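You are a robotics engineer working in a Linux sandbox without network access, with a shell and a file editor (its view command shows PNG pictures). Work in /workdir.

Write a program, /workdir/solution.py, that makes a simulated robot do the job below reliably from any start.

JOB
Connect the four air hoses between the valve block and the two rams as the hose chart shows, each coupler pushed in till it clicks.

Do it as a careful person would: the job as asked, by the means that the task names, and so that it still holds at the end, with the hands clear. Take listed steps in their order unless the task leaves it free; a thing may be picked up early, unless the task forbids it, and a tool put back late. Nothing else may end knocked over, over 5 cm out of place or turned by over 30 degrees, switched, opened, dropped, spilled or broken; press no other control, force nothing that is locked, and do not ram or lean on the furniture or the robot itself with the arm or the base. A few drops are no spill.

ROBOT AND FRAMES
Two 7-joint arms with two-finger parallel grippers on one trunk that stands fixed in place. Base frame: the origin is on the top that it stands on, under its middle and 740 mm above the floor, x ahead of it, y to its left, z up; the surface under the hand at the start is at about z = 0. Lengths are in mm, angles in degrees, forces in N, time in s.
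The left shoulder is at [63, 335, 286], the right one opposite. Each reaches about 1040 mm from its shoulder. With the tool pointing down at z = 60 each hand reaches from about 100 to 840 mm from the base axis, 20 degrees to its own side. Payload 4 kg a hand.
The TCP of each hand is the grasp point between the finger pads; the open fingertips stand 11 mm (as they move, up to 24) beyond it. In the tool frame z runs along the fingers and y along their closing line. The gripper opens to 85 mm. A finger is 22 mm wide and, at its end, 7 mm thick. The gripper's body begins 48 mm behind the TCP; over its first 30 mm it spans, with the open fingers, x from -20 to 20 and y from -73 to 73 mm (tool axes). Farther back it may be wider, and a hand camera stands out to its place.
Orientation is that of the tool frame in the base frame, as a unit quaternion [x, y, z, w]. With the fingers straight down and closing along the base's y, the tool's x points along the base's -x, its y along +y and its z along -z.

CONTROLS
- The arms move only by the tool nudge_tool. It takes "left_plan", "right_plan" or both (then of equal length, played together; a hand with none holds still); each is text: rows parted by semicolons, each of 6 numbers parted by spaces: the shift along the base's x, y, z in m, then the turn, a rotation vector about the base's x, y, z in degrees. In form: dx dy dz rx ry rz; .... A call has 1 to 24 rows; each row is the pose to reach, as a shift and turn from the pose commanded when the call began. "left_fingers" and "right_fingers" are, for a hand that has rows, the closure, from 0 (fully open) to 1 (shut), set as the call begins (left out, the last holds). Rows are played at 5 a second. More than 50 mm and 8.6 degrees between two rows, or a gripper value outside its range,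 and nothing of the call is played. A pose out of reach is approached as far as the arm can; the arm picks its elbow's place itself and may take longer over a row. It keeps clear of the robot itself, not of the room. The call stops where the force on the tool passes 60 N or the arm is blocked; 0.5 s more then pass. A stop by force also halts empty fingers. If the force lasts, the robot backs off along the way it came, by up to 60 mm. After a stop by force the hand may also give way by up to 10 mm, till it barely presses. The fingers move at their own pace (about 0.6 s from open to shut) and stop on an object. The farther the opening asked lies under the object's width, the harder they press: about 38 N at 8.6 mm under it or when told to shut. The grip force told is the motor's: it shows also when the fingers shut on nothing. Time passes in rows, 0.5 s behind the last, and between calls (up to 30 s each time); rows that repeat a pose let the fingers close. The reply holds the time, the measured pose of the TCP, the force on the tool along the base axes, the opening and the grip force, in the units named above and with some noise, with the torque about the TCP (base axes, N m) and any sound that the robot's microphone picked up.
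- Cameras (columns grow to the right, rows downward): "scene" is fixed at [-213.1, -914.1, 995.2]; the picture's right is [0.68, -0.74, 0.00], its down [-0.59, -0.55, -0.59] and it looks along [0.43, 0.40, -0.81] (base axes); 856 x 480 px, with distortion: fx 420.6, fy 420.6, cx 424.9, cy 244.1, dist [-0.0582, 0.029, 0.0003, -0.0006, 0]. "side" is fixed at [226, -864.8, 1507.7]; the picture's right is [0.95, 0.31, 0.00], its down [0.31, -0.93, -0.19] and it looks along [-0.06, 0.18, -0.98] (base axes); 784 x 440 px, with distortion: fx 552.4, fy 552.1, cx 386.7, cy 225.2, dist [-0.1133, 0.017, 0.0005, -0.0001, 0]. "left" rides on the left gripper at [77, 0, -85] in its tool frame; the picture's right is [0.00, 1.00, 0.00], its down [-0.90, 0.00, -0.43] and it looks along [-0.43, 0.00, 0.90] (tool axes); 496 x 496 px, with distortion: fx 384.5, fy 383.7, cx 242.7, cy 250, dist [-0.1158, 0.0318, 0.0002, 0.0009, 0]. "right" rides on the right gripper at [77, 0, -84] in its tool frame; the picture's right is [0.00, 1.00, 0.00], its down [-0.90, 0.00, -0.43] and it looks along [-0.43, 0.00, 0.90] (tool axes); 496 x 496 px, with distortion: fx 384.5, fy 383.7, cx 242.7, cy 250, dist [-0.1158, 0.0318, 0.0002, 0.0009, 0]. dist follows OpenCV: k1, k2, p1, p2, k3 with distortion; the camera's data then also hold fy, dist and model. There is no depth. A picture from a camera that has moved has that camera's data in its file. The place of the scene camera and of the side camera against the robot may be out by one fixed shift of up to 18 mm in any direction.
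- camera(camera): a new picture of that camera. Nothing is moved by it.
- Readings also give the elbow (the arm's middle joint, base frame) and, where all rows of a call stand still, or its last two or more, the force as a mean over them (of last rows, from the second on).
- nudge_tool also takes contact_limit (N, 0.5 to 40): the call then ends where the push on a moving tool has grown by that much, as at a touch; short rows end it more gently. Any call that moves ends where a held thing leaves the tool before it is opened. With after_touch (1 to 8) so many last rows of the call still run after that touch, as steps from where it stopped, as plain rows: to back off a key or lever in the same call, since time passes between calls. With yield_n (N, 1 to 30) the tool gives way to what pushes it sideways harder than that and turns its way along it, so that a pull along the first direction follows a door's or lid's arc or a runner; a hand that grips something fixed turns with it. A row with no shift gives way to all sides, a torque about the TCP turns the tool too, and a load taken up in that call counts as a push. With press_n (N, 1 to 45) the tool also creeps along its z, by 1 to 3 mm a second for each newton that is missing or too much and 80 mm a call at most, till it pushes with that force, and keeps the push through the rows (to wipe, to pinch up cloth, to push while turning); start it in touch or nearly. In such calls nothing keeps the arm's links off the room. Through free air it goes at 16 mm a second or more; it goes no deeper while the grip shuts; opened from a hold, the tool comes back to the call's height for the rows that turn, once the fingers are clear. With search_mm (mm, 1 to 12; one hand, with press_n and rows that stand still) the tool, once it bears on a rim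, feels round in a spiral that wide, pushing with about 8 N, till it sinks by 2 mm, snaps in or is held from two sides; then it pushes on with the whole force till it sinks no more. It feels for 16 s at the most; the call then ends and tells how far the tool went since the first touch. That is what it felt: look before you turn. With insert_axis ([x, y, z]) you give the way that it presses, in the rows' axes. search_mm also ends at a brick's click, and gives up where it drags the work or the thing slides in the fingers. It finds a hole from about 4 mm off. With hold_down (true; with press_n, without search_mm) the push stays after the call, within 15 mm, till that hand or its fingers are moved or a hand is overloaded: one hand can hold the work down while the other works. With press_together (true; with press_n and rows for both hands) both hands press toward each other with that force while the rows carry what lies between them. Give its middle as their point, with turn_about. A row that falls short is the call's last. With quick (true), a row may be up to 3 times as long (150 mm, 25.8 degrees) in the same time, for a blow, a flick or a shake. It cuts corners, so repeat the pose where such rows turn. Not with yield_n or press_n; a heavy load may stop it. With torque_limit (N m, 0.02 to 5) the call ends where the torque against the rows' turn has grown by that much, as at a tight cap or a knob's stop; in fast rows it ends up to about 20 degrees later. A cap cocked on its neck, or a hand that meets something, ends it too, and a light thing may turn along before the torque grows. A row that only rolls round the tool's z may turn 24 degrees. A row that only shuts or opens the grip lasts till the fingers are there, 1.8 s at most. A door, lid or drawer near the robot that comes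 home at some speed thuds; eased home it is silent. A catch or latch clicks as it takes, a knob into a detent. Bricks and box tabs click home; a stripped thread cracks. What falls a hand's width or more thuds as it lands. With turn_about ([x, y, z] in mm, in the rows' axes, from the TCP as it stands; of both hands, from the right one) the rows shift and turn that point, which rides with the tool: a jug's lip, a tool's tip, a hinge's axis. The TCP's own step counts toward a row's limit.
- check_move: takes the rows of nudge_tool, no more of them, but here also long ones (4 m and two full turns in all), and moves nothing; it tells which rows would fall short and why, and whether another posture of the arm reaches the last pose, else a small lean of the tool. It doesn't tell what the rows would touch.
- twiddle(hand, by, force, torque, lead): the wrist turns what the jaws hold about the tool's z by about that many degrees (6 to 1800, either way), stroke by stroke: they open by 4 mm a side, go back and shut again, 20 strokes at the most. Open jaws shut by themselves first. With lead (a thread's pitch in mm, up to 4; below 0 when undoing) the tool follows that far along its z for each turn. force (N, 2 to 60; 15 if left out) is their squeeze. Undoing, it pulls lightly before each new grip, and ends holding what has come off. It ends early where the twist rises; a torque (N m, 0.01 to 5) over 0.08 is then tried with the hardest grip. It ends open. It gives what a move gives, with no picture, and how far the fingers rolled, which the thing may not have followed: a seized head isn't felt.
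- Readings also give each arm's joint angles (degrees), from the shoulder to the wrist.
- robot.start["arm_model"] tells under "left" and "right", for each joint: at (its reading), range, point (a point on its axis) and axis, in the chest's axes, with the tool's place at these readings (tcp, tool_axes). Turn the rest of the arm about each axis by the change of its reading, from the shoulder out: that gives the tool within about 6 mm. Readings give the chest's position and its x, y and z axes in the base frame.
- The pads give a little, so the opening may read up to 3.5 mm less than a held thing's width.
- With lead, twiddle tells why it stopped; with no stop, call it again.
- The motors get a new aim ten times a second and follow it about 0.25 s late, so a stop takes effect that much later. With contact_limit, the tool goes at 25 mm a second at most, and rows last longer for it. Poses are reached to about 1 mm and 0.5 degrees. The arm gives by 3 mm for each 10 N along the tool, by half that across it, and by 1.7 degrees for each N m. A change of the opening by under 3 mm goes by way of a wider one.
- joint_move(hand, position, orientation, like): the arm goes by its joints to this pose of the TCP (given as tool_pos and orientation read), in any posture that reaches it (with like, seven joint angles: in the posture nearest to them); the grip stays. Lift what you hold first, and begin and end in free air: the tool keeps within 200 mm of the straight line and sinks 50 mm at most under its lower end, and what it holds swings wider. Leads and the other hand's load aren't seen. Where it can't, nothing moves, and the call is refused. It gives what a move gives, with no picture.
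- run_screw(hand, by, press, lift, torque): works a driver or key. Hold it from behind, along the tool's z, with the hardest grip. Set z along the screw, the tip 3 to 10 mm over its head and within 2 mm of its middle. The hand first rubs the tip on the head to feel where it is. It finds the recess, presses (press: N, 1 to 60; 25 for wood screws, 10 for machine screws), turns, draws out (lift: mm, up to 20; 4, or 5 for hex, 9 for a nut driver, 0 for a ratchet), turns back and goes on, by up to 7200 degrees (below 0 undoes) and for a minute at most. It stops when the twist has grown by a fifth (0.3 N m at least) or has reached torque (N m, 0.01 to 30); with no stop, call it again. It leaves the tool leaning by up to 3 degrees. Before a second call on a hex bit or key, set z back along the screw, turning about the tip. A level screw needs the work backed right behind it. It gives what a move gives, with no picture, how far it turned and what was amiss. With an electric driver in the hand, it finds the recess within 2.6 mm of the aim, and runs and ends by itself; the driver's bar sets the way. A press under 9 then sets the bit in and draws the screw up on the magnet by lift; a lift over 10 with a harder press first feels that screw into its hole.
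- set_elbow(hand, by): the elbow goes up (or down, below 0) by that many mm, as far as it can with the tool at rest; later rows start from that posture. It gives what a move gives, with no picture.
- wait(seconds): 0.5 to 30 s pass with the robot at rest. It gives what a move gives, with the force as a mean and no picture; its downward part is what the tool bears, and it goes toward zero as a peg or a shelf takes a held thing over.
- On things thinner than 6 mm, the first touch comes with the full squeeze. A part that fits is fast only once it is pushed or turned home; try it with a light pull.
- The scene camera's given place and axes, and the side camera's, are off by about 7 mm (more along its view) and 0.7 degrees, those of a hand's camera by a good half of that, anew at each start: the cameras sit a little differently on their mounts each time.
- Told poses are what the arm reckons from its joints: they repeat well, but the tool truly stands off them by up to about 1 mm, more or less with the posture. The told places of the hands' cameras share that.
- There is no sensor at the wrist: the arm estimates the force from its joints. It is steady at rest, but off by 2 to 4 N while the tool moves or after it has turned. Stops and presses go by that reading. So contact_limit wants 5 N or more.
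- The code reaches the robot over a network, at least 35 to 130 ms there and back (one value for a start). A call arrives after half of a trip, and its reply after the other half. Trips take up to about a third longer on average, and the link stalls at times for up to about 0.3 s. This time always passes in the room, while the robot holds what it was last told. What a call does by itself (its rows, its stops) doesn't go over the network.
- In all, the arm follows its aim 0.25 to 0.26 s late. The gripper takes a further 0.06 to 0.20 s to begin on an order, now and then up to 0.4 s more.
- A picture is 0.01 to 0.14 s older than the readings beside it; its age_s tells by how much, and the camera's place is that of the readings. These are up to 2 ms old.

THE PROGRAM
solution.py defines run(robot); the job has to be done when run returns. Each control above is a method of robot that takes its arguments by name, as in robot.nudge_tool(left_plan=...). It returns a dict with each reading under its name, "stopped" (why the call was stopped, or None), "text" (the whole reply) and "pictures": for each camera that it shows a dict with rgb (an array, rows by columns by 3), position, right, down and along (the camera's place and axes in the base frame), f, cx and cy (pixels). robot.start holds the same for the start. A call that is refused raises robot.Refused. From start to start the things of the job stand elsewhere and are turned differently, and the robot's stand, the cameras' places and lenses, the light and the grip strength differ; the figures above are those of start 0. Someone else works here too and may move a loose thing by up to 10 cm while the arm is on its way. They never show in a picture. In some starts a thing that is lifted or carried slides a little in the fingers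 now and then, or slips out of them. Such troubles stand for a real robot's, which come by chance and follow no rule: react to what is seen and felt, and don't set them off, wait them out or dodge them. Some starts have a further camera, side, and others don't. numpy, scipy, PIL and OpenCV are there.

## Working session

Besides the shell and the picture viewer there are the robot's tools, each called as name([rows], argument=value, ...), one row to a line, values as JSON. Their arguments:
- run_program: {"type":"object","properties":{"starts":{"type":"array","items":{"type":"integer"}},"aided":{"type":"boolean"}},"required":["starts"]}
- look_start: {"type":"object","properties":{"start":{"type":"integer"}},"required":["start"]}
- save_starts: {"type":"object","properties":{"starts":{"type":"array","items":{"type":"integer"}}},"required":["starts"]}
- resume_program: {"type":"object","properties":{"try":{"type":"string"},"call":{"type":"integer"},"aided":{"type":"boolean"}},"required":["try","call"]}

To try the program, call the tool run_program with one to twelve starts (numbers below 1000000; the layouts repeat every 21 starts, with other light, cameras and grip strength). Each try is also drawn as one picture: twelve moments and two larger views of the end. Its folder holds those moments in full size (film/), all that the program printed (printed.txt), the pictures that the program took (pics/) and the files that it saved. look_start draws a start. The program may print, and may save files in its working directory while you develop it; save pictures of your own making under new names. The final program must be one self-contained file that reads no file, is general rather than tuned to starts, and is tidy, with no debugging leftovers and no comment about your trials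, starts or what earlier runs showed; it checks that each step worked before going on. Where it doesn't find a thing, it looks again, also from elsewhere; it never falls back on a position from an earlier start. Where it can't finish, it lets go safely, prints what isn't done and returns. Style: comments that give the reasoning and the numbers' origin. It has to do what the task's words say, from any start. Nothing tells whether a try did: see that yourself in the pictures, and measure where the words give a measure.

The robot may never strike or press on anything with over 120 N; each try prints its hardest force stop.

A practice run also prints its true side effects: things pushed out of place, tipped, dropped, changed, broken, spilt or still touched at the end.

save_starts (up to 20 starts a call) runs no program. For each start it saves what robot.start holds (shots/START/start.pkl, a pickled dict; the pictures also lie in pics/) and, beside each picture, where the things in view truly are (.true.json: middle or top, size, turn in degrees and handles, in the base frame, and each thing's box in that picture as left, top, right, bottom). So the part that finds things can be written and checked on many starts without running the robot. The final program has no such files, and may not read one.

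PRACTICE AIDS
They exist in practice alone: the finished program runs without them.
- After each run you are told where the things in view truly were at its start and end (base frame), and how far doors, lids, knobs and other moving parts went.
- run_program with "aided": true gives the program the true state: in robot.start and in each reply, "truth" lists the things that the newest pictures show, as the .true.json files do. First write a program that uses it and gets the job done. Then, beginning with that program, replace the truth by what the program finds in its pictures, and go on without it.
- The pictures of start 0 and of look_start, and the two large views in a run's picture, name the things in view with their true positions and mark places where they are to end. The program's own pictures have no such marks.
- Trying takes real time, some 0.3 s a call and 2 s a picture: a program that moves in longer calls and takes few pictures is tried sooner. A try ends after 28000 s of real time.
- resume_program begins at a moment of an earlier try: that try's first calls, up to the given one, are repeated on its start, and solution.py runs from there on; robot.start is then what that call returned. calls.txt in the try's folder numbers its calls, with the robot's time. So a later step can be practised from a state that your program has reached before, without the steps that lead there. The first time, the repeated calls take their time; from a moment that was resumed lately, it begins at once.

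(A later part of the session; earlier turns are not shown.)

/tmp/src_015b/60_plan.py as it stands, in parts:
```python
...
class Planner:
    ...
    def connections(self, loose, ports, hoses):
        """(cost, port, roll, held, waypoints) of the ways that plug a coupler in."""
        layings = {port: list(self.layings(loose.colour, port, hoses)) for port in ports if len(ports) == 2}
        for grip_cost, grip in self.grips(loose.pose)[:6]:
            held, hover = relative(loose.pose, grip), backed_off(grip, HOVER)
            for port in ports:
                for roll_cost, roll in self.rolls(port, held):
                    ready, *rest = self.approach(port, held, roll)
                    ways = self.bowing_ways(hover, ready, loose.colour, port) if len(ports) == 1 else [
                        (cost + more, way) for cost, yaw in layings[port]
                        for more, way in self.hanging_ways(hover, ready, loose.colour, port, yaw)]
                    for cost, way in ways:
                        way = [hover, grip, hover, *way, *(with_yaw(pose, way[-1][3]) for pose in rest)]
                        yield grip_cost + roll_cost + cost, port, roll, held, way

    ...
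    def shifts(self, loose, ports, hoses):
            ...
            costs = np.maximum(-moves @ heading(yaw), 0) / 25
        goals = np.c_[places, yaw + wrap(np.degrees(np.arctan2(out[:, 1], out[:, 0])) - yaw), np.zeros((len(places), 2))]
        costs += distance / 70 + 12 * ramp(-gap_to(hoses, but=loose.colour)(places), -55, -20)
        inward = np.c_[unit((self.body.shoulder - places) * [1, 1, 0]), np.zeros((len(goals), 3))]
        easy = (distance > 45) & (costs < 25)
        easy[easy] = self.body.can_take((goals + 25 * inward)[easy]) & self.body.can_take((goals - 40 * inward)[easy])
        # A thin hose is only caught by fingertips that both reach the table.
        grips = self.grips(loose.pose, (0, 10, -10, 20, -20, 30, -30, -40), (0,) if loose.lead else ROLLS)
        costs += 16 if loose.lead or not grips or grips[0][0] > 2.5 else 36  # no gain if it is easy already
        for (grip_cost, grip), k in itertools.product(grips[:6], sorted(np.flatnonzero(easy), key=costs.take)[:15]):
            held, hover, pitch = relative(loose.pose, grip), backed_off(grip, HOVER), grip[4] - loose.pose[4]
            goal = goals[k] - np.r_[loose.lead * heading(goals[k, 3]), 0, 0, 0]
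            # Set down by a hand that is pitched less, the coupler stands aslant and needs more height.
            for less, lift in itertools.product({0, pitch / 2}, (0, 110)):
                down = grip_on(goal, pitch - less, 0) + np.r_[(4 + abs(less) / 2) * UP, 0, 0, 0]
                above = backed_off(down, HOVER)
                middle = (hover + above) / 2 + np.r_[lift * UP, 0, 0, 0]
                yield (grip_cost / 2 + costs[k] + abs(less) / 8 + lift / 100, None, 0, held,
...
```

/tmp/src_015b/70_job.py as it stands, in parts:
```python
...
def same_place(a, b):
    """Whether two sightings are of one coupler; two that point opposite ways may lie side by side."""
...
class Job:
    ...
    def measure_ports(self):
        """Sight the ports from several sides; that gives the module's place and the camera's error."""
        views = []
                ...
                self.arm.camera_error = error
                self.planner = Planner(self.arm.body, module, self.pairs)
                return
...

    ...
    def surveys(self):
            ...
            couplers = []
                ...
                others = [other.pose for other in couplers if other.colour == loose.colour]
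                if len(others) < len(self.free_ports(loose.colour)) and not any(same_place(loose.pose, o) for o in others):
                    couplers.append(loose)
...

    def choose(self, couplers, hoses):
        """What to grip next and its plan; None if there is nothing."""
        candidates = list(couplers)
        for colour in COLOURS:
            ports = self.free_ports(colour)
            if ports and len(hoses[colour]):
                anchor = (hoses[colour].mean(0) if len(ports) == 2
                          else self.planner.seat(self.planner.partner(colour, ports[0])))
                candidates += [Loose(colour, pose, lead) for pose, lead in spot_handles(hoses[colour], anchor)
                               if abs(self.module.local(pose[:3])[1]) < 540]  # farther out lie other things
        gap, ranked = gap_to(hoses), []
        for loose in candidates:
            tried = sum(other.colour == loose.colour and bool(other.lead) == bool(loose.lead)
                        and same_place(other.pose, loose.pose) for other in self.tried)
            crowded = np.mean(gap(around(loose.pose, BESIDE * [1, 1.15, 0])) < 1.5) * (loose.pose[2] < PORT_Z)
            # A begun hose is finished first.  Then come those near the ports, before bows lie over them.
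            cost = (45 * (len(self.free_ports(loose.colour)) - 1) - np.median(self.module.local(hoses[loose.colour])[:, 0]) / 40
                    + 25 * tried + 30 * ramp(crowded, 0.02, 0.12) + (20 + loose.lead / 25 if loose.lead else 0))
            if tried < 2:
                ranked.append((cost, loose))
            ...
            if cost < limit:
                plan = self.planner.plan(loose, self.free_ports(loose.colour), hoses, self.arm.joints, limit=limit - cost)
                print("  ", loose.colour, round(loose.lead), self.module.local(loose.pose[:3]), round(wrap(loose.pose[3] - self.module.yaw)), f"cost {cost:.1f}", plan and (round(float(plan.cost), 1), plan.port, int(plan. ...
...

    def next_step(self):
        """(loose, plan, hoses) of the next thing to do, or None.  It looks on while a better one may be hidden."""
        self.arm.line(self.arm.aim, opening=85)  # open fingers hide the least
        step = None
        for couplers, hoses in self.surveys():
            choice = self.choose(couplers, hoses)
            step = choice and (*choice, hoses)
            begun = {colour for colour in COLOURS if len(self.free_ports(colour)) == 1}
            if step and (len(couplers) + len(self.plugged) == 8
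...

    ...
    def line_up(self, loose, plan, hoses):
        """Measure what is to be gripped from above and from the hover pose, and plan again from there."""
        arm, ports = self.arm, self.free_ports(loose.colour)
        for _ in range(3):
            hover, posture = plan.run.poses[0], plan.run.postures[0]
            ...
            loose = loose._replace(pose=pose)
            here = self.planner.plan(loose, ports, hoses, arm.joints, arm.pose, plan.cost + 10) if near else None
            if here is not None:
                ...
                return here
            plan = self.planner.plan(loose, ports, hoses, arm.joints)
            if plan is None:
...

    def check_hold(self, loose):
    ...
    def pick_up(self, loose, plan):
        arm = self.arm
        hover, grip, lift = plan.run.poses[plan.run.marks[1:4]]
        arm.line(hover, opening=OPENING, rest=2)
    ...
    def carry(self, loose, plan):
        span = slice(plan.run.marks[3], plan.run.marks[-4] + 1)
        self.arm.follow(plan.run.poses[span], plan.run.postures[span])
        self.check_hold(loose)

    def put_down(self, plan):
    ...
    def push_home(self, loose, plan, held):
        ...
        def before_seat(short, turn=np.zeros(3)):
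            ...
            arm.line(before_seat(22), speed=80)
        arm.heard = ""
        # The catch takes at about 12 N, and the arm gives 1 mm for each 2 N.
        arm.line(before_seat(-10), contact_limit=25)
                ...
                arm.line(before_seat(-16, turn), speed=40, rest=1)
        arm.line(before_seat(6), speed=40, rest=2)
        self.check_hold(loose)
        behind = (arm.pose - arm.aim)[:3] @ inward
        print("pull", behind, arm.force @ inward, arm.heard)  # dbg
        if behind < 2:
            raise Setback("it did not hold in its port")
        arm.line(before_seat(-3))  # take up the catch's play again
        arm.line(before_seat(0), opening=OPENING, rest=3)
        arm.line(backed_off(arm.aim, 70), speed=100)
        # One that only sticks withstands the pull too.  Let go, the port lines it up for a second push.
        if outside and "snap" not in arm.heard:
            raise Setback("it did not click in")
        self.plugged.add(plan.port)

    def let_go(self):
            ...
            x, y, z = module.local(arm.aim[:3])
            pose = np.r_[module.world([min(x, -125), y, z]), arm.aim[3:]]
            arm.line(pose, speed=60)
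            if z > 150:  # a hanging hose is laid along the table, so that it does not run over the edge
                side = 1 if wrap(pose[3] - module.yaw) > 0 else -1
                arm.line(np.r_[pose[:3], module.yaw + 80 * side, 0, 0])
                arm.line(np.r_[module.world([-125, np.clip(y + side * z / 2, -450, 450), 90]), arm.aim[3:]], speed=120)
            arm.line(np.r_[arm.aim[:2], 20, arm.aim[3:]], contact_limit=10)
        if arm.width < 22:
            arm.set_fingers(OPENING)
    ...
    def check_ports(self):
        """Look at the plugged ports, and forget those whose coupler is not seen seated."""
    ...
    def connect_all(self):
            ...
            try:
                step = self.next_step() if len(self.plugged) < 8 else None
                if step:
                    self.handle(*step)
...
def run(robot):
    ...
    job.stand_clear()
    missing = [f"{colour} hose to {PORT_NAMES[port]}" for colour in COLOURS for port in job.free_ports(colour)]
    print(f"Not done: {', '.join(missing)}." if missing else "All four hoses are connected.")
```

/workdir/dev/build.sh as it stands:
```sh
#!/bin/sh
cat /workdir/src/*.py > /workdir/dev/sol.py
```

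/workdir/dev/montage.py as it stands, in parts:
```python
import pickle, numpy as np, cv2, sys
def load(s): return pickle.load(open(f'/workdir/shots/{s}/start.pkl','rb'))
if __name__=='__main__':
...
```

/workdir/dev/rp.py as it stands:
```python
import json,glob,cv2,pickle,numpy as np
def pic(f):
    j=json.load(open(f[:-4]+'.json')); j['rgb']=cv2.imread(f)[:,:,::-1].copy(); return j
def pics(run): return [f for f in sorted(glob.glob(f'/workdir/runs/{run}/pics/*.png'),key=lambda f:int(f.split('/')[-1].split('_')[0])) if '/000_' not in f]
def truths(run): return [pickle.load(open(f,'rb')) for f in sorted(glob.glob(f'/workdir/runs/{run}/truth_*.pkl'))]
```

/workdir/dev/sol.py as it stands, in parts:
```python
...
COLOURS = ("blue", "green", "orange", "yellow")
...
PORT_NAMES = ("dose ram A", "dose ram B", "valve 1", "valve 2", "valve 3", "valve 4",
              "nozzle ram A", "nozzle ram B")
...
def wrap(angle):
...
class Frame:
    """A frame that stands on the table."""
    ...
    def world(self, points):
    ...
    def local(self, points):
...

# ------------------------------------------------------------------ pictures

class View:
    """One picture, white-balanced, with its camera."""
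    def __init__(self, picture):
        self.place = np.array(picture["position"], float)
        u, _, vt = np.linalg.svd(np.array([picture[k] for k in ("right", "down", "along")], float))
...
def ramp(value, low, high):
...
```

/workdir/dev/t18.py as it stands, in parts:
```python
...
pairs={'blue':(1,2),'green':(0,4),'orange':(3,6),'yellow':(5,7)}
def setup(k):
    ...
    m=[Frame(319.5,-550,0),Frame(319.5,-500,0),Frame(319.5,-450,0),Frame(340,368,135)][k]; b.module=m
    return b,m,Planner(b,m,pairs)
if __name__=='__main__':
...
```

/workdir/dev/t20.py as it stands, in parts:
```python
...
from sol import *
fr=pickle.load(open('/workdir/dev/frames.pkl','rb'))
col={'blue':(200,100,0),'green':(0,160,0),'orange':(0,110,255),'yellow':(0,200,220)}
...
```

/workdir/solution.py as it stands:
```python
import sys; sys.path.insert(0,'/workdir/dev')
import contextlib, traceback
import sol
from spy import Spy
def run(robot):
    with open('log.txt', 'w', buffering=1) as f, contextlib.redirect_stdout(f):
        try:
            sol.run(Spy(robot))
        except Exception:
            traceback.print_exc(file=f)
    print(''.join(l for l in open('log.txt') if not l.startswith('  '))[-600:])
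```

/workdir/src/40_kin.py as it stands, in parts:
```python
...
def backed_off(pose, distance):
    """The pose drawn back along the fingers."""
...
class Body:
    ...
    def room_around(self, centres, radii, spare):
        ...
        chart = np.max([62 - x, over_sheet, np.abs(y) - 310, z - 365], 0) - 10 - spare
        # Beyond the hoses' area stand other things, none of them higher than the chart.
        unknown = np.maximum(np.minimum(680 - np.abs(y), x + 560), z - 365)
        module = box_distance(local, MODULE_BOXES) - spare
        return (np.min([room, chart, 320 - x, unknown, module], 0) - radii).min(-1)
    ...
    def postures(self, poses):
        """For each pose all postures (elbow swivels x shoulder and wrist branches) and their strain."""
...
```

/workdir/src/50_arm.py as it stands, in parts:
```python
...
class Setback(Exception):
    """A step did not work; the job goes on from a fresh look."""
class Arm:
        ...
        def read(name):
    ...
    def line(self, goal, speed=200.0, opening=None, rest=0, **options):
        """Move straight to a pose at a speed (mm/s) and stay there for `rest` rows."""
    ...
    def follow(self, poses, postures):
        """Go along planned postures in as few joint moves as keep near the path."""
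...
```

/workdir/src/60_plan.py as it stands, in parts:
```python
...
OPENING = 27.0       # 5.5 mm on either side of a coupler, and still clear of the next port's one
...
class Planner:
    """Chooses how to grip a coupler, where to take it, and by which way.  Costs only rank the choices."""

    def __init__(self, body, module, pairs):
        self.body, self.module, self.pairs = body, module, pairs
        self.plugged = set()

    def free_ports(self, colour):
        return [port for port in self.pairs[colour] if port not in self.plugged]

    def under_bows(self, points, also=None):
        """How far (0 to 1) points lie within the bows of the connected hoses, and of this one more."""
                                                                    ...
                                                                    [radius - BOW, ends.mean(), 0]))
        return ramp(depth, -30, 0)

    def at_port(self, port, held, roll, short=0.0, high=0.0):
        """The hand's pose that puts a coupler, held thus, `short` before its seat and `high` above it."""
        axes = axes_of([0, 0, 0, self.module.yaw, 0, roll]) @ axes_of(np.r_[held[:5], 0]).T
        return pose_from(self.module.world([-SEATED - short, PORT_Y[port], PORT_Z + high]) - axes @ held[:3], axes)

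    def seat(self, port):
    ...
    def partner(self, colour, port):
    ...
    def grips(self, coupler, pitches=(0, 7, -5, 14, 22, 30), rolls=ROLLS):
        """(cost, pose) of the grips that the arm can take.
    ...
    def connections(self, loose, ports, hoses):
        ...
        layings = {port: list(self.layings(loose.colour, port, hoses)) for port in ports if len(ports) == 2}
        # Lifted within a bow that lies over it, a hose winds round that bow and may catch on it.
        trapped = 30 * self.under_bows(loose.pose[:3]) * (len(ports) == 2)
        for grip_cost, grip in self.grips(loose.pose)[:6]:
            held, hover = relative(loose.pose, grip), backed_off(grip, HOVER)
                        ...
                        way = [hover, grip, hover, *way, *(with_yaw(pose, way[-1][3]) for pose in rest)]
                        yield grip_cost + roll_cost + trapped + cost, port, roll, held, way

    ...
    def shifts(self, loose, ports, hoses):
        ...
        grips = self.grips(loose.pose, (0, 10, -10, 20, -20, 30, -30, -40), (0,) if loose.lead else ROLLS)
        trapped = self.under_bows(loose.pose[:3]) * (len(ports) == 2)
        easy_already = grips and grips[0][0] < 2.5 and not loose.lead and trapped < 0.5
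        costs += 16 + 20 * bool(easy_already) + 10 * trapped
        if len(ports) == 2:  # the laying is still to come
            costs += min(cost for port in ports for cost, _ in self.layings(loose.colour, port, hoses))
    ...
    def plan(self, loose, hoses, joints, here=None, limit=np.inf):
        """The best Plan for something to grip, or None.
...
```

```bash
cd /workdir; cat > dev/ed.py <<'E'
def edit(p, *pairs):
    s=open('/workdir/src/'+p).read()
    for a,b in pairs:
        assert s.count(a)==1,(p,a,s.count(a))
        s=s.replace(a,b)
    open('/workdir/src/'+p,'w').write(s)
E
python3 - <<'E'
import sys; sys.path.insert(0,'dev')
from ed import edit
edit('60_plan.py',
 ("""    def __init__(self, body, module, pairs):
        self.body, self.module, self.pairs = body, module, pairs
        self.plugged = set()
""","""    def __init__(self, body, module, pairs, plugged):
        self.body, self.module, self.pairs, self.plugged = body, module, pairs, plugged
"""),
 ("""        return ramp(depth, -30, 0)
""","""        return ramp(depth, -30, 0)

    def trapped(self, loose, also=None):
        \"\"\"The cost of lifting a hose within a bow that lies over it: it winds round the bow and may catch.\"\"\"
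        return 30 * self.under_bows(loose.pose[:3], also) * (len(self.free_ports(loose.colour)) == 2)
"""),
 ("""        # Lifted within a bow that lies over it, a hose winds round that bow and may catch on it.
        trapped = 30 * self.under_bows(loose.pose[:3]) * (len(ports) == 2)
""",""),
 ("yield grip_cost + roll_cost + trapped + cost, port","yield grip_cost + roll_cost + cost, port"),
 ("""        trapped = self.under_bows(loose.pose[:3]) * (len(ports) == 2)
        easy_already = grips and grips[0][0] < 2.5 and not loose.lead and trapped < 0.5
        costs += 16 + 20 * bool(easy_already) + 10 * trapped
""","""        costs += 16 if loose.lead or not grips or grips[0][0] > 2.5 else 36  # no gain if it is easy already
"""))
edit('70_job.py',
 ("Planner(self.arm.body, module, self.pairs)","Planner(self.arm.body, module, self.pairs, self.plugged)"),
 ("""    def free_ports(self, colour):
        return [port for port in self.pairs[colour] if port not in self.plugged]

""",""),
 ("len(others) < len(self.free_ports(loose.colour)) and not any(same_place(loose.pose, o) for o in others):",
  "(len(others) < len(self.planner.free_ports(loose.colour))\n                        and not any(same_place(loose.pose, other) for other in others)):"),
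 ("""    def choose(self, couplers, hoses):
        \"\"\"What to grip next and its plan; None if there is nothing.\"\"\"
        candidates = list(couplers)
        for colour in COLOURS:
            ports = self.free_ports(colour)
            if ports and len(hoses[colour]):
                anchor = (hoses[colour].mean(0) if len(ports) == 2
                          else self.planner.seat(self.planner.partner(colour, ports[0])))
""","""    def choose(self, couplers, hoses):
        \"\"\"What to grip next and its plan; None if there is nothing.\"\"\"
        planner, candidates = self.planner, list(couplers)
        awkward = [3 * min([cost for cost, _ in planner.grips(loose.pose)] + [8]) for loose in couplers]

        def trouble(done):
            \"\"\"How hard the other hoses are to take by their better end, once this one is connected too.\"\"\"
            return sum(min((cost + planner.trapped(loose, done) for cost, loose in zip(awkward, couplers)
                            if loose.colour == colour), default=0) for colour in COLOURS if colour != done)

        for colour in COLOURS:
            ports = planner.free_ports(colour)
            if ports and len(hoses[colour]):
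                anchor = hoses[colour].mean(0) if len(ports) == 2 else planner.seat(planner.partner(colour, ports[0]))
"""),
 ("""            # A begun hose is finished first.  Then come those near the ports, before bows lie over them.
            cost = (45 * (len(self.free_ports(loose.colour)) - 1) - np.median(self.module.local(hoses[loose.colour])[:, 0]) / 40
                    + 25 * tried + 30 * ramp(crowded, 0.02, 0.12) + (20 + loose.lead / 25 if loose.lead else 0))
""","""            cost = (25 * tried + 30 * ramp(crowded, 0.02, 0.12) + planner.trapped(loose)
                    + (20 + loose.lead / 25 if loose.lead else 0))
            # A begun hose is finished first.  Then comes one near the ports whose bow hinders the others least.
            if len(planner.free_ports(loose.colour)) == 2:
                cost += 45 - np.median(self.module.local(hoses[loose.colour])[:, 0]) / 40 + trouble(loose.colour) / 2
"""),
 ("plan = self.planner.plan(loose, self.free_ports(loose.colour), hoses, self.arm.joints, limit=limit - cost)","plan = planner.plan(loose, hoses, self.arm.joints, limit=limit - cost)"),
 ("if len(self.free_ports(colour)) == 1}","if len(self.planner.free_ports(colour)) == 1}"),
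 ("        arm, ports = self.arm, self.free_ports(loose.colour)\n","        arm = self.arm\n"),
 ("self.planner.plan(loose, ports, hoses, arm.joints, arm.pose, plan.cost + 10)","self.planner.plan(loose, hoses, arm.joints, arm.pose, plan.cost + 10)"),
 ("self.planner.plan(loose, ports, hoses, arm.joints)","self.planner.plan(loose, hoses, arm.joints)"),
 ("""    missing = [f"{colour} hose to {PORT_NAMES[port]}" for colour in COLOURS for port in job.free_ports(colour)]""",
  """    missing = [f"{colour} hose to {PORT_NAMES[port]}" for colour in COLOURS for port in job.planner.free_ports(colour)]"""),
 ('''        span = slice(plan.run.marks[3], plan.run.marks[-4] + 1)
        self.arm.follow(plan.run.poses[span], plan.run.postures[span])
        self.check_hold(loose)
''','''        arm, (_, poses, postures, marks) = self.arm, plan.run
        start, end = marks[3], marks[-4] + 1
        try:
            # A hose that may catch on a bow is drawn out by feel: about 35 N pull a coupler out of its port.
            if self.planner.trapped(loose) > 15:
                start = marks[4]
                if not arm.line(poses[start], contact_limit=18):
                    raise Setback("it has caught on another hose")
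            arm.follow(poses[start:end], postures[start:end])
        except Setback:  # the way back slackens the hose
            here = marks[3] + np.linalg.norm(poses[marks[3]:end, :3] - arm.pose[:3], axis=1).argmin()
            arm.follow(poses[here:marks[3] - 1:-1], postures[here:marks[3] - 1:-1])
            arm.line(poses[marks[2]], contact_limit=10)
            raise
        self.check_hold(loose)
'''),
 ("""        arm.heard = ""
""","""        arm.heard.discard("snap")
"""),
 ("""        arm.line(before_seat(6), speed=40, rest=2)
        self.check_hold(loose)
        behind = (arm.pose - arm.aim)[:3] @ inward
        print("pull", behind, arm.force @ inward, arm.heard)  # dbg
        if behind < 2:
            raise Setback("it did not hold in its port")
        arm.line(before_seat(-3))  # take up the catch's play again
        arm.line(before_seat(0), opening=OPENING, rest=3)
        arm.line(backed_off(arm.aim, 70), speed=100)
        # One that only sticks withstands the pull too.  Let go, the port lines it up for a second push.
        if outside and "snap" not in arm.heard:
            raise Setback("it did not click in")
""","""        short = (seat - arm.pose)[:3] @ inward
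        if short > 9:
            raise Setback("it did not go into its port")
        # The catch has 3 mm of play; the other 4.5 mm make a pull of 9 N.
        arm.line(before_seat(short + 7.5), speed=40, rest=2)
        self.check_hold(loose)
        held_back = (arm.pose - arm.aim)[:3] @ inward
        print("pull", short, held_back, arm.force @ inward, arm.heard)  # dbg
        arm.line(before_seat(short - 1.5))  # take up the play again
        arm.line(before_seat(short + 1.5), opening=OPENING, rest=3)
        arm.line(backed_off(arm.aim, 70), speed=100)
        # One that only sticks withstands the pull too.  Let go, the port lines it up for a second push.
        if held_back < 2 or outside and "snap" not in arm.heard:
            raise Setback("it did not click in")
"""),
 ("""            pose = np.r_[module.world([min(x, -125), y, z]), arm.aim[3:]]
            arm.line(pose, speed=60)
            if z > 150:  # a hanging hose is laid along the table, so that it does not run over the edge
                side = 1 if wrap(pose[3] - module.yaw) > 0 else -1
                arm.line(np.r_[pose[:3], module.yaw + 80 * side, 0, 0])
                arm.line(np.r_[module.world([-125, np.clip(y + side * z / 2, -450, 450), 90]), arm.aim[3:]], speed=120)
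            arm.line(np.r_[arm.aim[:2], 20, arm.aim[3:]], contact_limit=10)
""","""            # Set down nearer to the module, a coupler could not be gripped again.
            arm.line(np.r_[module.world([min(x, -125), y, z]), arm.aim[3:]], contact_limit=12)
            arm.line(np.r_[arm.aim[:2], 20, arm.aim[3:]], contact_limit=10)
"""),
 ("""        self.arm.line(self.arm.aim, opening=85)
        unseen =""","""        self.arm.line(self.arm.aim, opening=85)
        self.arm.heard.discard("pop")
        unseen ="""),
 ("""            try:
                step = self.next_step() if""","""            try:
                if "pop" in self.arm.heard:  # the sound of a coupler that is pulled out
                    self.check_ports()
                step = self.next_step() if"""))
E
sed -i 's/Planner(b,m,pairs)/Planner(b,m,pairs,set())/' dev/t18.py; sh dev/build.sh; time python3 dev/t18.py > /tmp/t18_after.txt; grep -v '^    ' /tmp/t18_after.txt
```

```text
column [-260.  220.  286.]
  blue {(1, 1): 25.0, (1, -1): 3.6, (2, 1): 25.0, (2, -1): 5.9} 5
  green {(0, 1): 25.0, (0, -1): 8.8, (4, 1): 25.0, (4, -1): 7.5} 8
  orange {(3, 1): 25.0, (3, -1): 2.4, (6, 1): 7.8, (6, -1): 4.3} 15
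  yellow {(5, 1): 22.7, (5, -1): 2.5, (7, 1): 3.0, (7, -1): 4.5} 21
column [-260.  170.  286.]
  blue {(1, 1): 22.1, (1, -1): 10.2, (2, 1): 25.0, (2, -1): 7.9} 4
  green {(0, 1): 25.0, (0, -1): 20.8, (4, 1): 25.0, (4, -1): 8.0} 6
  orange {(3, 1): 25.0, (3, -1): 2.4, (6, 1): 16.0, (6, -1): 4.7} 11
  yellow {(5, 1): 25.0, (5, -1): 2.4, (7, 1): 5.4, (7, -1): 4.3} 17
column [-260.  120.  286.]
  blue {(1, 1): 22.3, (1, -1): 21.2, (2, 1): 25.0, (2, -1): 10.3} 3
  green {(0, 1): 25.0, (0, -1): 25.0, (4, 1): 25.0, (4, -1): 9.0} 5
  orange {(3, 1): 25.0, (3, -1): 2.5, (6, 1): 22.9, (6, -1): 5.3} 9
  yellow {(5, 1): 25.0, (5, -1): 2.4, (7, 1): 8.6, (7, -1): 4.4} 14
column [171. 225. 286.]
  blue {(1, 1): 6.1, (1, -1): 1.9, (2, 1): 3.4, (2, -1): 8.2} 6
  green {(0, 1): 5.9, (0, -1): 1.4, (4, 1): 4.1, (4, -1): 8.3} 13
  orange {(3, 1): 5.6, (3, -1): 1.8, (6, 1): 1.5, (6, -1): 8.2} 19
  yellow {(5, 1): 5.6, (5, -1): 2.3, (7, 1): 1.4, (7, -1): 10.8} 27
real	1m56.306s
user	1m52.086s
sys	0m4.396s
```

```bash
cd /workdir; cp solution.py dev/stub.py; cat > dev/final.sh <<'E'
#!/bin/sh
cat /workdir/src/*.py | grep -v '# dbg$' > /workdir/solution.py
python3 -m py_compile /workdir/solution.py && wc -l /workdir/solution.py
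E
sh dev/final.sh; python3 -m pyflakes solution.py 2>&1 | head; awk 'length>120' solution.py | wc -l
```

```text
1620 /workdir/solution.py
python3.13: No module named pyflakes
7
```

run_program(starts=[37])

```text
start 37: the program ran to its end; ended at 661 s after 284 calls; force stops 0; side effects: none; picture: runs/016_start37/film.png
truly, at the start (base frame, mm): blue air hose middle [249.0, -419.0, 4.0]; blue coupler middle [193.0, -244.0, 8.0], turned 17.0 degrees; blue coupler middle [293.0, -598.0, 8.0], turned -165.0 degrees; orange air hose middle [155.0, -681.0, 7.0]; orange coupler middle [210.0, -495.0, 8.0], turned -20.0 degrees; orange coupler middle [98.0, -866.0, 8.0], turned 164.0 degrees; green air hose middle [185.0, -692.0, 4.0]; green coupler middle [132.0, -486.0, 8.0], turned 12.0 degrees; green coupler middle [210.0, -903.0, 8.0], turned -177.0 degrees; yellow air hose middle [200.0, -385.0, 4.0]; yellow coupler middle [148.0, -198.0, 8.0], turned 14.0 degrees; yellow coupler middle [236.0, -575.0, 8.0], turned -170.0 degrees; star cookie middle [435.0, 75.0, 14.0], turned -60.0 degrees; star cookie middle [325.0, 60.0, 14.0], turned 9.0 degrees; sugar topper middle [315.0, 145.0, 31.0], turned -90.0 degrees; pastry board middle [355.0, 145.0, 4.0], turned -90.0 degrees
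truly, at the end (base frame, mm): blue air hose middle [209.0, -442.0, 28.0]; blue coupler middle [308.0, -402.0, 40.0], turned 80.0 degrees; blue coupler middle [307.0, -483.0, 40.0], turned 104.0 degrees; orange air hose middle [211.0, -613.0, 26.0]; orange coupler middle [307.0, -528.0, 40.0], turned -83.0 degrees; orange coupler middle [308.0, -698.0, 40.0], turned -92.0 degrees; green air hose middle [213.0, -445.0, 27.0]; green coupler middle [309.0, -318.0, 40.0], turned 93.0 degrees; green coupler middle [307.0, -573.0, 40.0], turned 101.0 degrees; yellow air hose middle [210.0, -700.0, 25.0]; yellow coupler middle [307.0, -617.0, 39.0], turned -86.0 degrees; yellow coupler middle [309.0, -782.0, 40.0], turned -95.0 degrees; hose chart middle [543.0, -624.0, 183.0], turned -94.0 degrees
yellow hose: connected to nozzle ram B
yellow hose: connected to valve 4
orange hose: connected to valve 2
orange hose: connected to nozzle ram A
green hose: connected to valve 3
green hose: connected to dose ram A
blue hose: shifted for a better grip
blue hose: connected to dose ram B
blue hose: connected to valve 1
All four hoses are connected.
```

```bash
cd /workdir; ls runs | tail -3; wc -l solution.py; cp solution.py /tmp/solution_016.py; rm -rf /tmp/src_016; cp -r src /tmp/src_016; cat > dev/judge.py <<'E'
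"""Judge a run_program reply's 'truly, at the end' line pasted on stdin (development only)."""
import sys,re,numpy as np
for l in sys.stdin:
    cs=re.findall(r'(\w+) coupler middle \[([^\]]*)\]',l)
    print([(c,p) for c,p in cs])
E
cp dev/stub.py solution.py; sh dev/build.sh; cat solution.py | head -3
```

```text
015_start8
015_start9
016_start37
1620 solution.py
import sys; sys.path.insert(0,'/workdir/dev')
import contextlib, traceback
import sol
```

View /workdir/runs/016_start37/film.png

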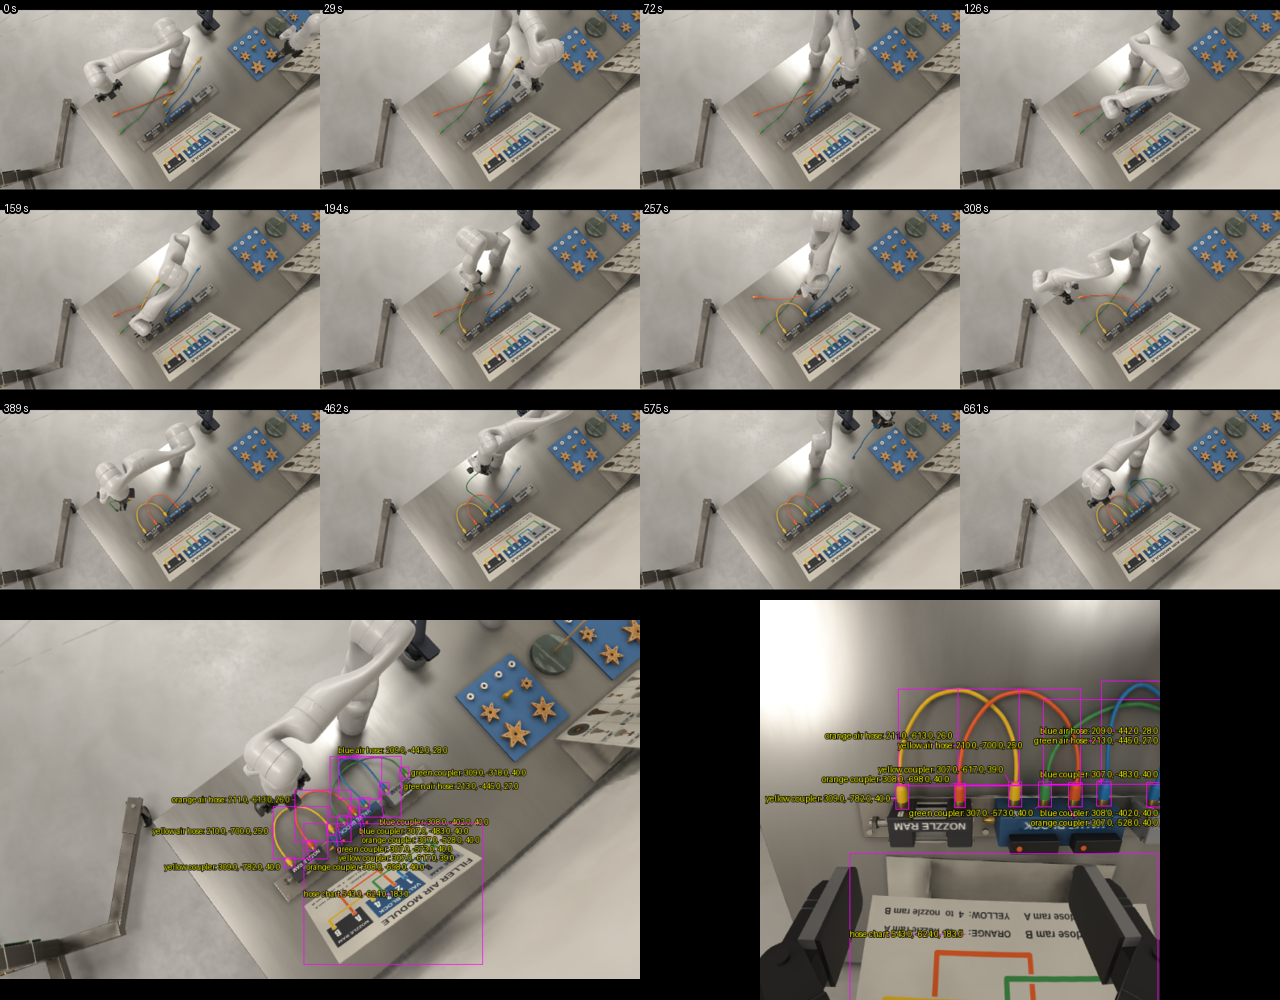

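```bash
cd /workdir; python3 - <<'E'
import sys,pickle,glob,numpy as np; sys.path.insert(0,'dev')
from sol import *
from rp import pic
np.set_printoptions(precision=0,suppress=True)
fr=pickle.load(open('dev/frames.pkl','rb'))
def mod(s):
    x,y,yaw=fr[s%21]; return Frame(340,368,135) if 100<yaw<200 else Frame(269.5 if x<290 else 319.5,round(y/50)*50,0)
for s in range(26):
    st=pickle.load(open(f'shots/{s}/start.pkl','rb'))
    print(s,{k:(np.array(p['position']),mod(s).local(p['position'])) for k,p in st['pictures'].items() if k in('scene','side')}.items().__repr__().replace('array','').replace('dict_items',''))
for f in sorted(glob.glob('runs/016_start37/pics/000_s*.png')):
    v=View(pic(f)); print(f,v.place,v.rgb.shape)
E
ls runs/016_start37/pics | head -5; ls runs/016_start37/film
```

```text
0 ([('scene', (([-213., -914.,  995.]), ([-533., -364.,  995.]))), ('side', (([ 226., -865., 1508.]), ([ -94., -315., 1508.])))])
1 ([('scene', (([166., 233., 798.]), ([-153.,  733.,  798.]))), ('side', (([ 156., -439., 1145.]), ([-164.,   61., 1145.])))])
2 ([('scene', (([ 115., -937.,  952.]), ([-205., -437.,  952.]))), ('side', (([ 211., -328., 1120.]), ([-108.,  172., 1120.])))])
3 ([('scene', (([  -38., -1221.,   683.]), ([-357., -771.,  683.]))), ('side', (([ 300., -681., 1114.]), ([ -19., -231., 1114.])))])
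4 ([('scene', (([   39., -1286.,   676.]), ([-281., -736.,  676.]))), ('side', (([ 266., -502., 1169.]), ([ -53.,   48., 1169.])))])
5 ([('scene', (([ -560., -1246.,   977.]), ([-880., -746.,  977.]))), ('side', (([ 257., -434., 1191.]), ([ -62.,   66., 1191.])))])
6 ([('scene', (([1268.,  416., 1148.]), ([-623., -690., 1148.]))), ('side', (([ 574.,   -6., 1041.]), ([-430.,   99., 1041.])))])
7 ([('scene', (([ -187., -1337.,  1176.]), ([-507., -787., 1176.]))), ('side', (([ 154., -534., 1191.]), ([-166.,   16., 1191.])))])
8 ([('scene', (([  -40., -1024.,   952.]), ([-360., -524.,  952.]))), ('side', (([ 412., -979., 1410.]), ([  93., -479., 1410.])))])
9 ([('scene', (([-114., -961.,  953.]), ([-433., -461.,  953.]))), ('side', (([ 281., -846., 1450.]), ([ -39., -346., 1450.])))])
10 ([('scene', (([   14., -1125.,   825.]), ([-306., -625.,  825.]))), ('side', (([   6., -558., 1111.]), ([-314.,  -58., 1111.])))])
11 ([('scene', (([   61., -1046.,   962.]), ([-258., -546.,  962.]))), ('side', (([ -16., -465., 1109.]), ([-335.,   35., 1109.])))])
12 ([('scene', (([1292.,  586.,  405.]), ([-519., -827.,  405.]))), ('side', (([ 733.,  280., 1059.]), ([-340., -216., 1059.])))])
13 ([('scene', (([1413.,  329.,  968.]), ([-786., -731.,  968.]))), ('side', (([ 676.,  246., 1070.]), ([-324., -151., 1070.])))])
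14 ([('scene', (([ -103., -1426.,   372.]), ([-372., -876.,  372.]))), ('side', (([ -83., -523., 1144.]), ([-353.,   27., 1144.])))])
15 ([('scene', (([1078.,  477.,  792.]), ([-444., -599.,  792.]))), ('side', (([ 770.,  -35., 1397.]), ([-589.,  -19., 1397.])))])
16 ([('scene', (([    2., -1413.,   395.]), ([-318., -863.,  395.]))), ('side', (([ -70., -460., 1133.]), ([-390.,   90., 1133.])))])
17 ([('scene', (([ 222., -760., 1071.]), ([ -98., -260., 1071.]))), ('side', (([-42., 206., 783.]), ([-362.,  706.,  783.])))])
18 ([('scene', (([   21., -1310.,   715.]), ([-299., -810.,  715.]))), ('side', (([ 231., -791., 1149.]), ([ -88., -291., 1149.])))])
19 ([('scene', (([ -165., -1128.,   818.]), ([-484., -628.,  818.]))), ('side', (([ 201., -791., 1128.]), ([-118., -291., 1128.])))])
20 ([('scene', (([   25., -1254.,   727.]), ([-294., -754.,  727.]))), ('side', (([ -69., -674., 1092.]), ([-388., -174., 1092.])))])
21 ([('scene', (([ -205., -1035.,   926.]), ([-524., -485.,  926.]))), ('side', (([  203., -1034.,  1449.]), ([-117., -484., 1449.])))])
22 ([('scene', (([ 308., -586., 1177.]), ([ -11.,  -86., 1177.]))), ('side', (([-142.,  239.,  747.]), ([-461.,  739.,  747.])))])
23 ([('scene', (([   88., -1305.,   329.]), ([-232., -805.,  329.]))), ('side', (([ 308., -471., 1106.]), ([ -12.,   29., 1106.])))])
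24 ([('scene', (([ -135., -1059.,   806.]), ([-455., -609.,  806.]))), ('side', (([ -49., -524., 1092.]), ([-368.,  -74., 1092.])))])
25 ([('scene', (([   21., -1188.,   806.]), ([-299., -638.,  806.]))), ('side', (([-221., -668., 1424.]), ([-541., -118., 1424.])))])
runs/016_start37/pics/000_scene.png [ 426. -787. 1474.] (480, 856, 3)
runs/016_start37/pics/000_side.png [  19. -194. 1126.] (440, 784, 3)
000_left.json
000_left.png
000_right.json
000_right.png
000_scene.json
00_0s.png
01_29s.png
02_72s.png
03_126s.png
04_159s.png
05_194s.png
06_257s.png
07_308s.png
08_389s.png
09_462s.png
10_575s.png
11_661s.png
```

```bash
cd /workdir; python3 dev/grid.py view/stands.png 3 0.62 shots/11/pics/000_scene.png shots/11/pics/000_side.png shots/16/pics/000_scene.png shots/16/pics/000_side.png shots/2/pics/000_scene.png shots/2/pics/000_side.png shots/8/pics/000_side.png shots/21/pics/000_side.png shots/22/pics/000_side.png shots/17/pics/000_side.png shots/1/pics/000_scene.png shots/5/pics/000_scene.png
```

```text
(no output)
```

View /workdir/view/stands.png

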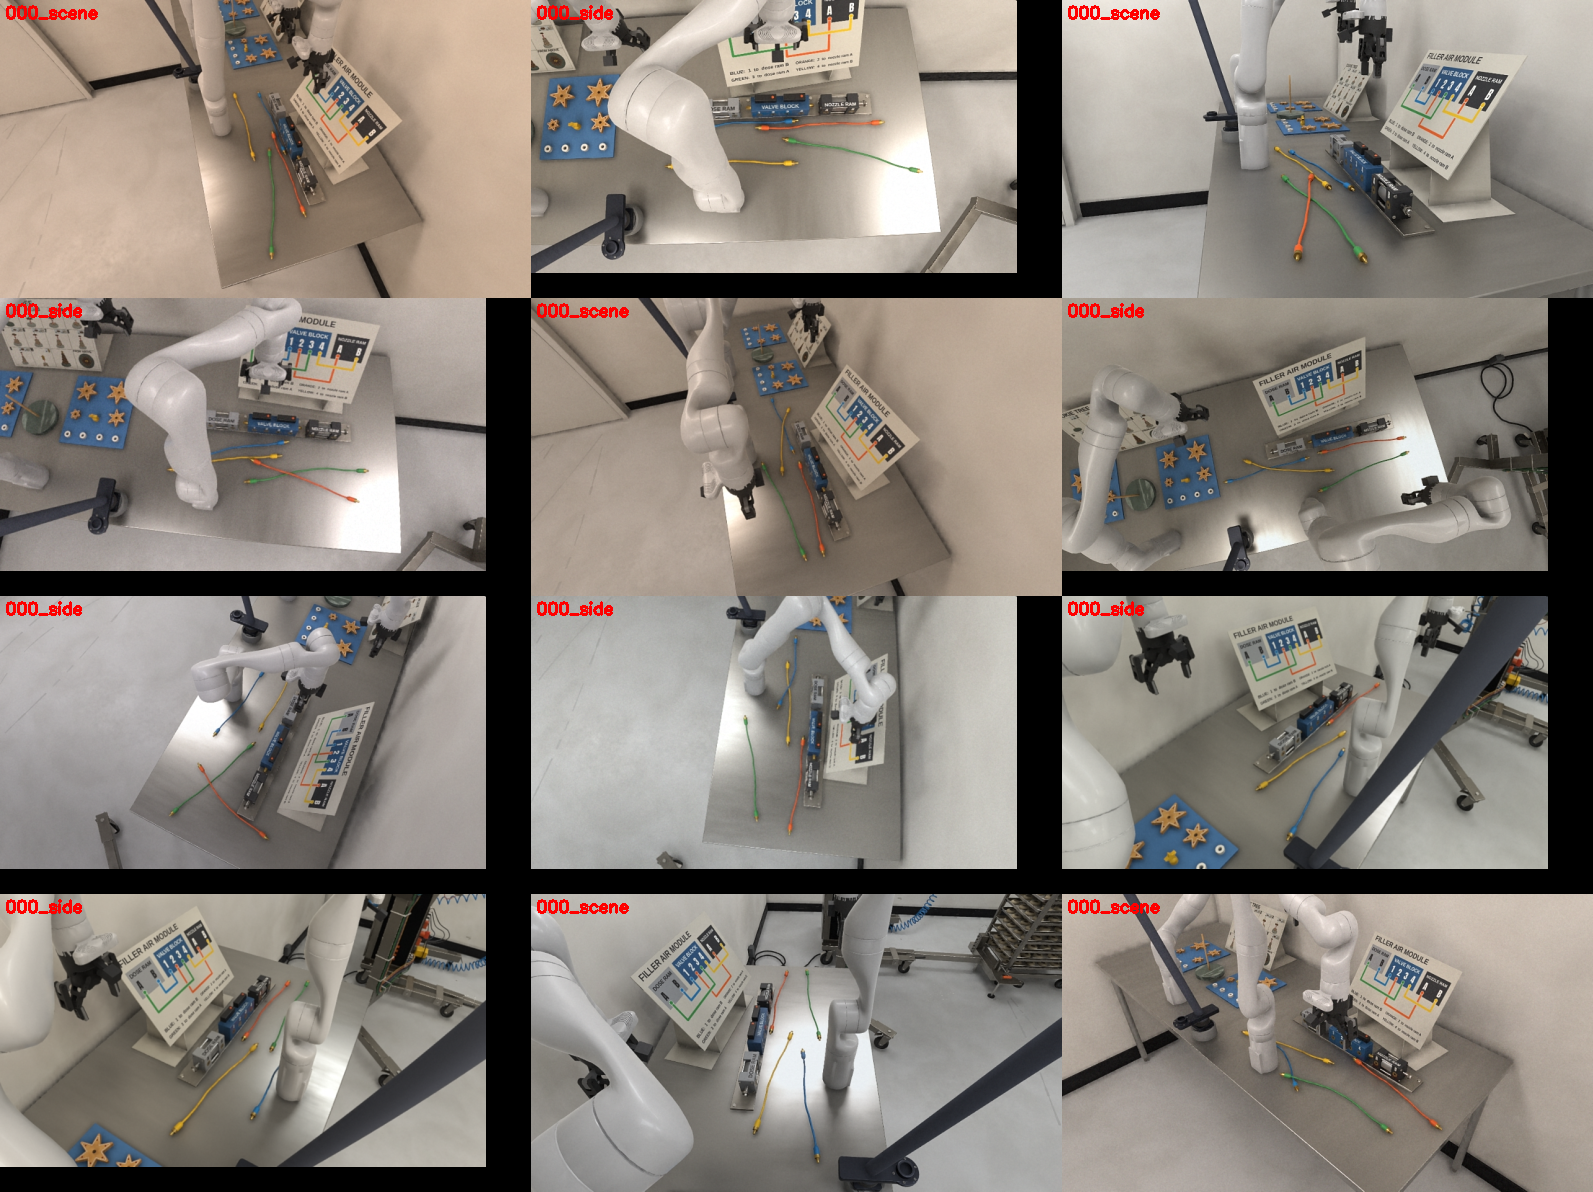

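```bash
cd /workdir; python3 - <<'E'
import sys; sys.path.insert(0,'dev')
from ed import edit
edit('40_kin.py',
 ("""        # Beyond the hoses' area stand other things, none of them higher than the chart.
        unknown = np.maximum(np.minimum(680 - np.abs(y), x + 560), z - 365)
""","""        # Beyond the hoses' area stand other things: none higher than the chart, but for trolleys past the table's end.
        unknown = np.minimum(np.maximum(np.minimum(680 - np.abs(y), x + 560), z - 365), y + 720)
"""))
E
sh dev/build.sh; python3 -c "
import sys; sys.path.insert(0,'dev'); import sol"
```

```text
(no output)
```

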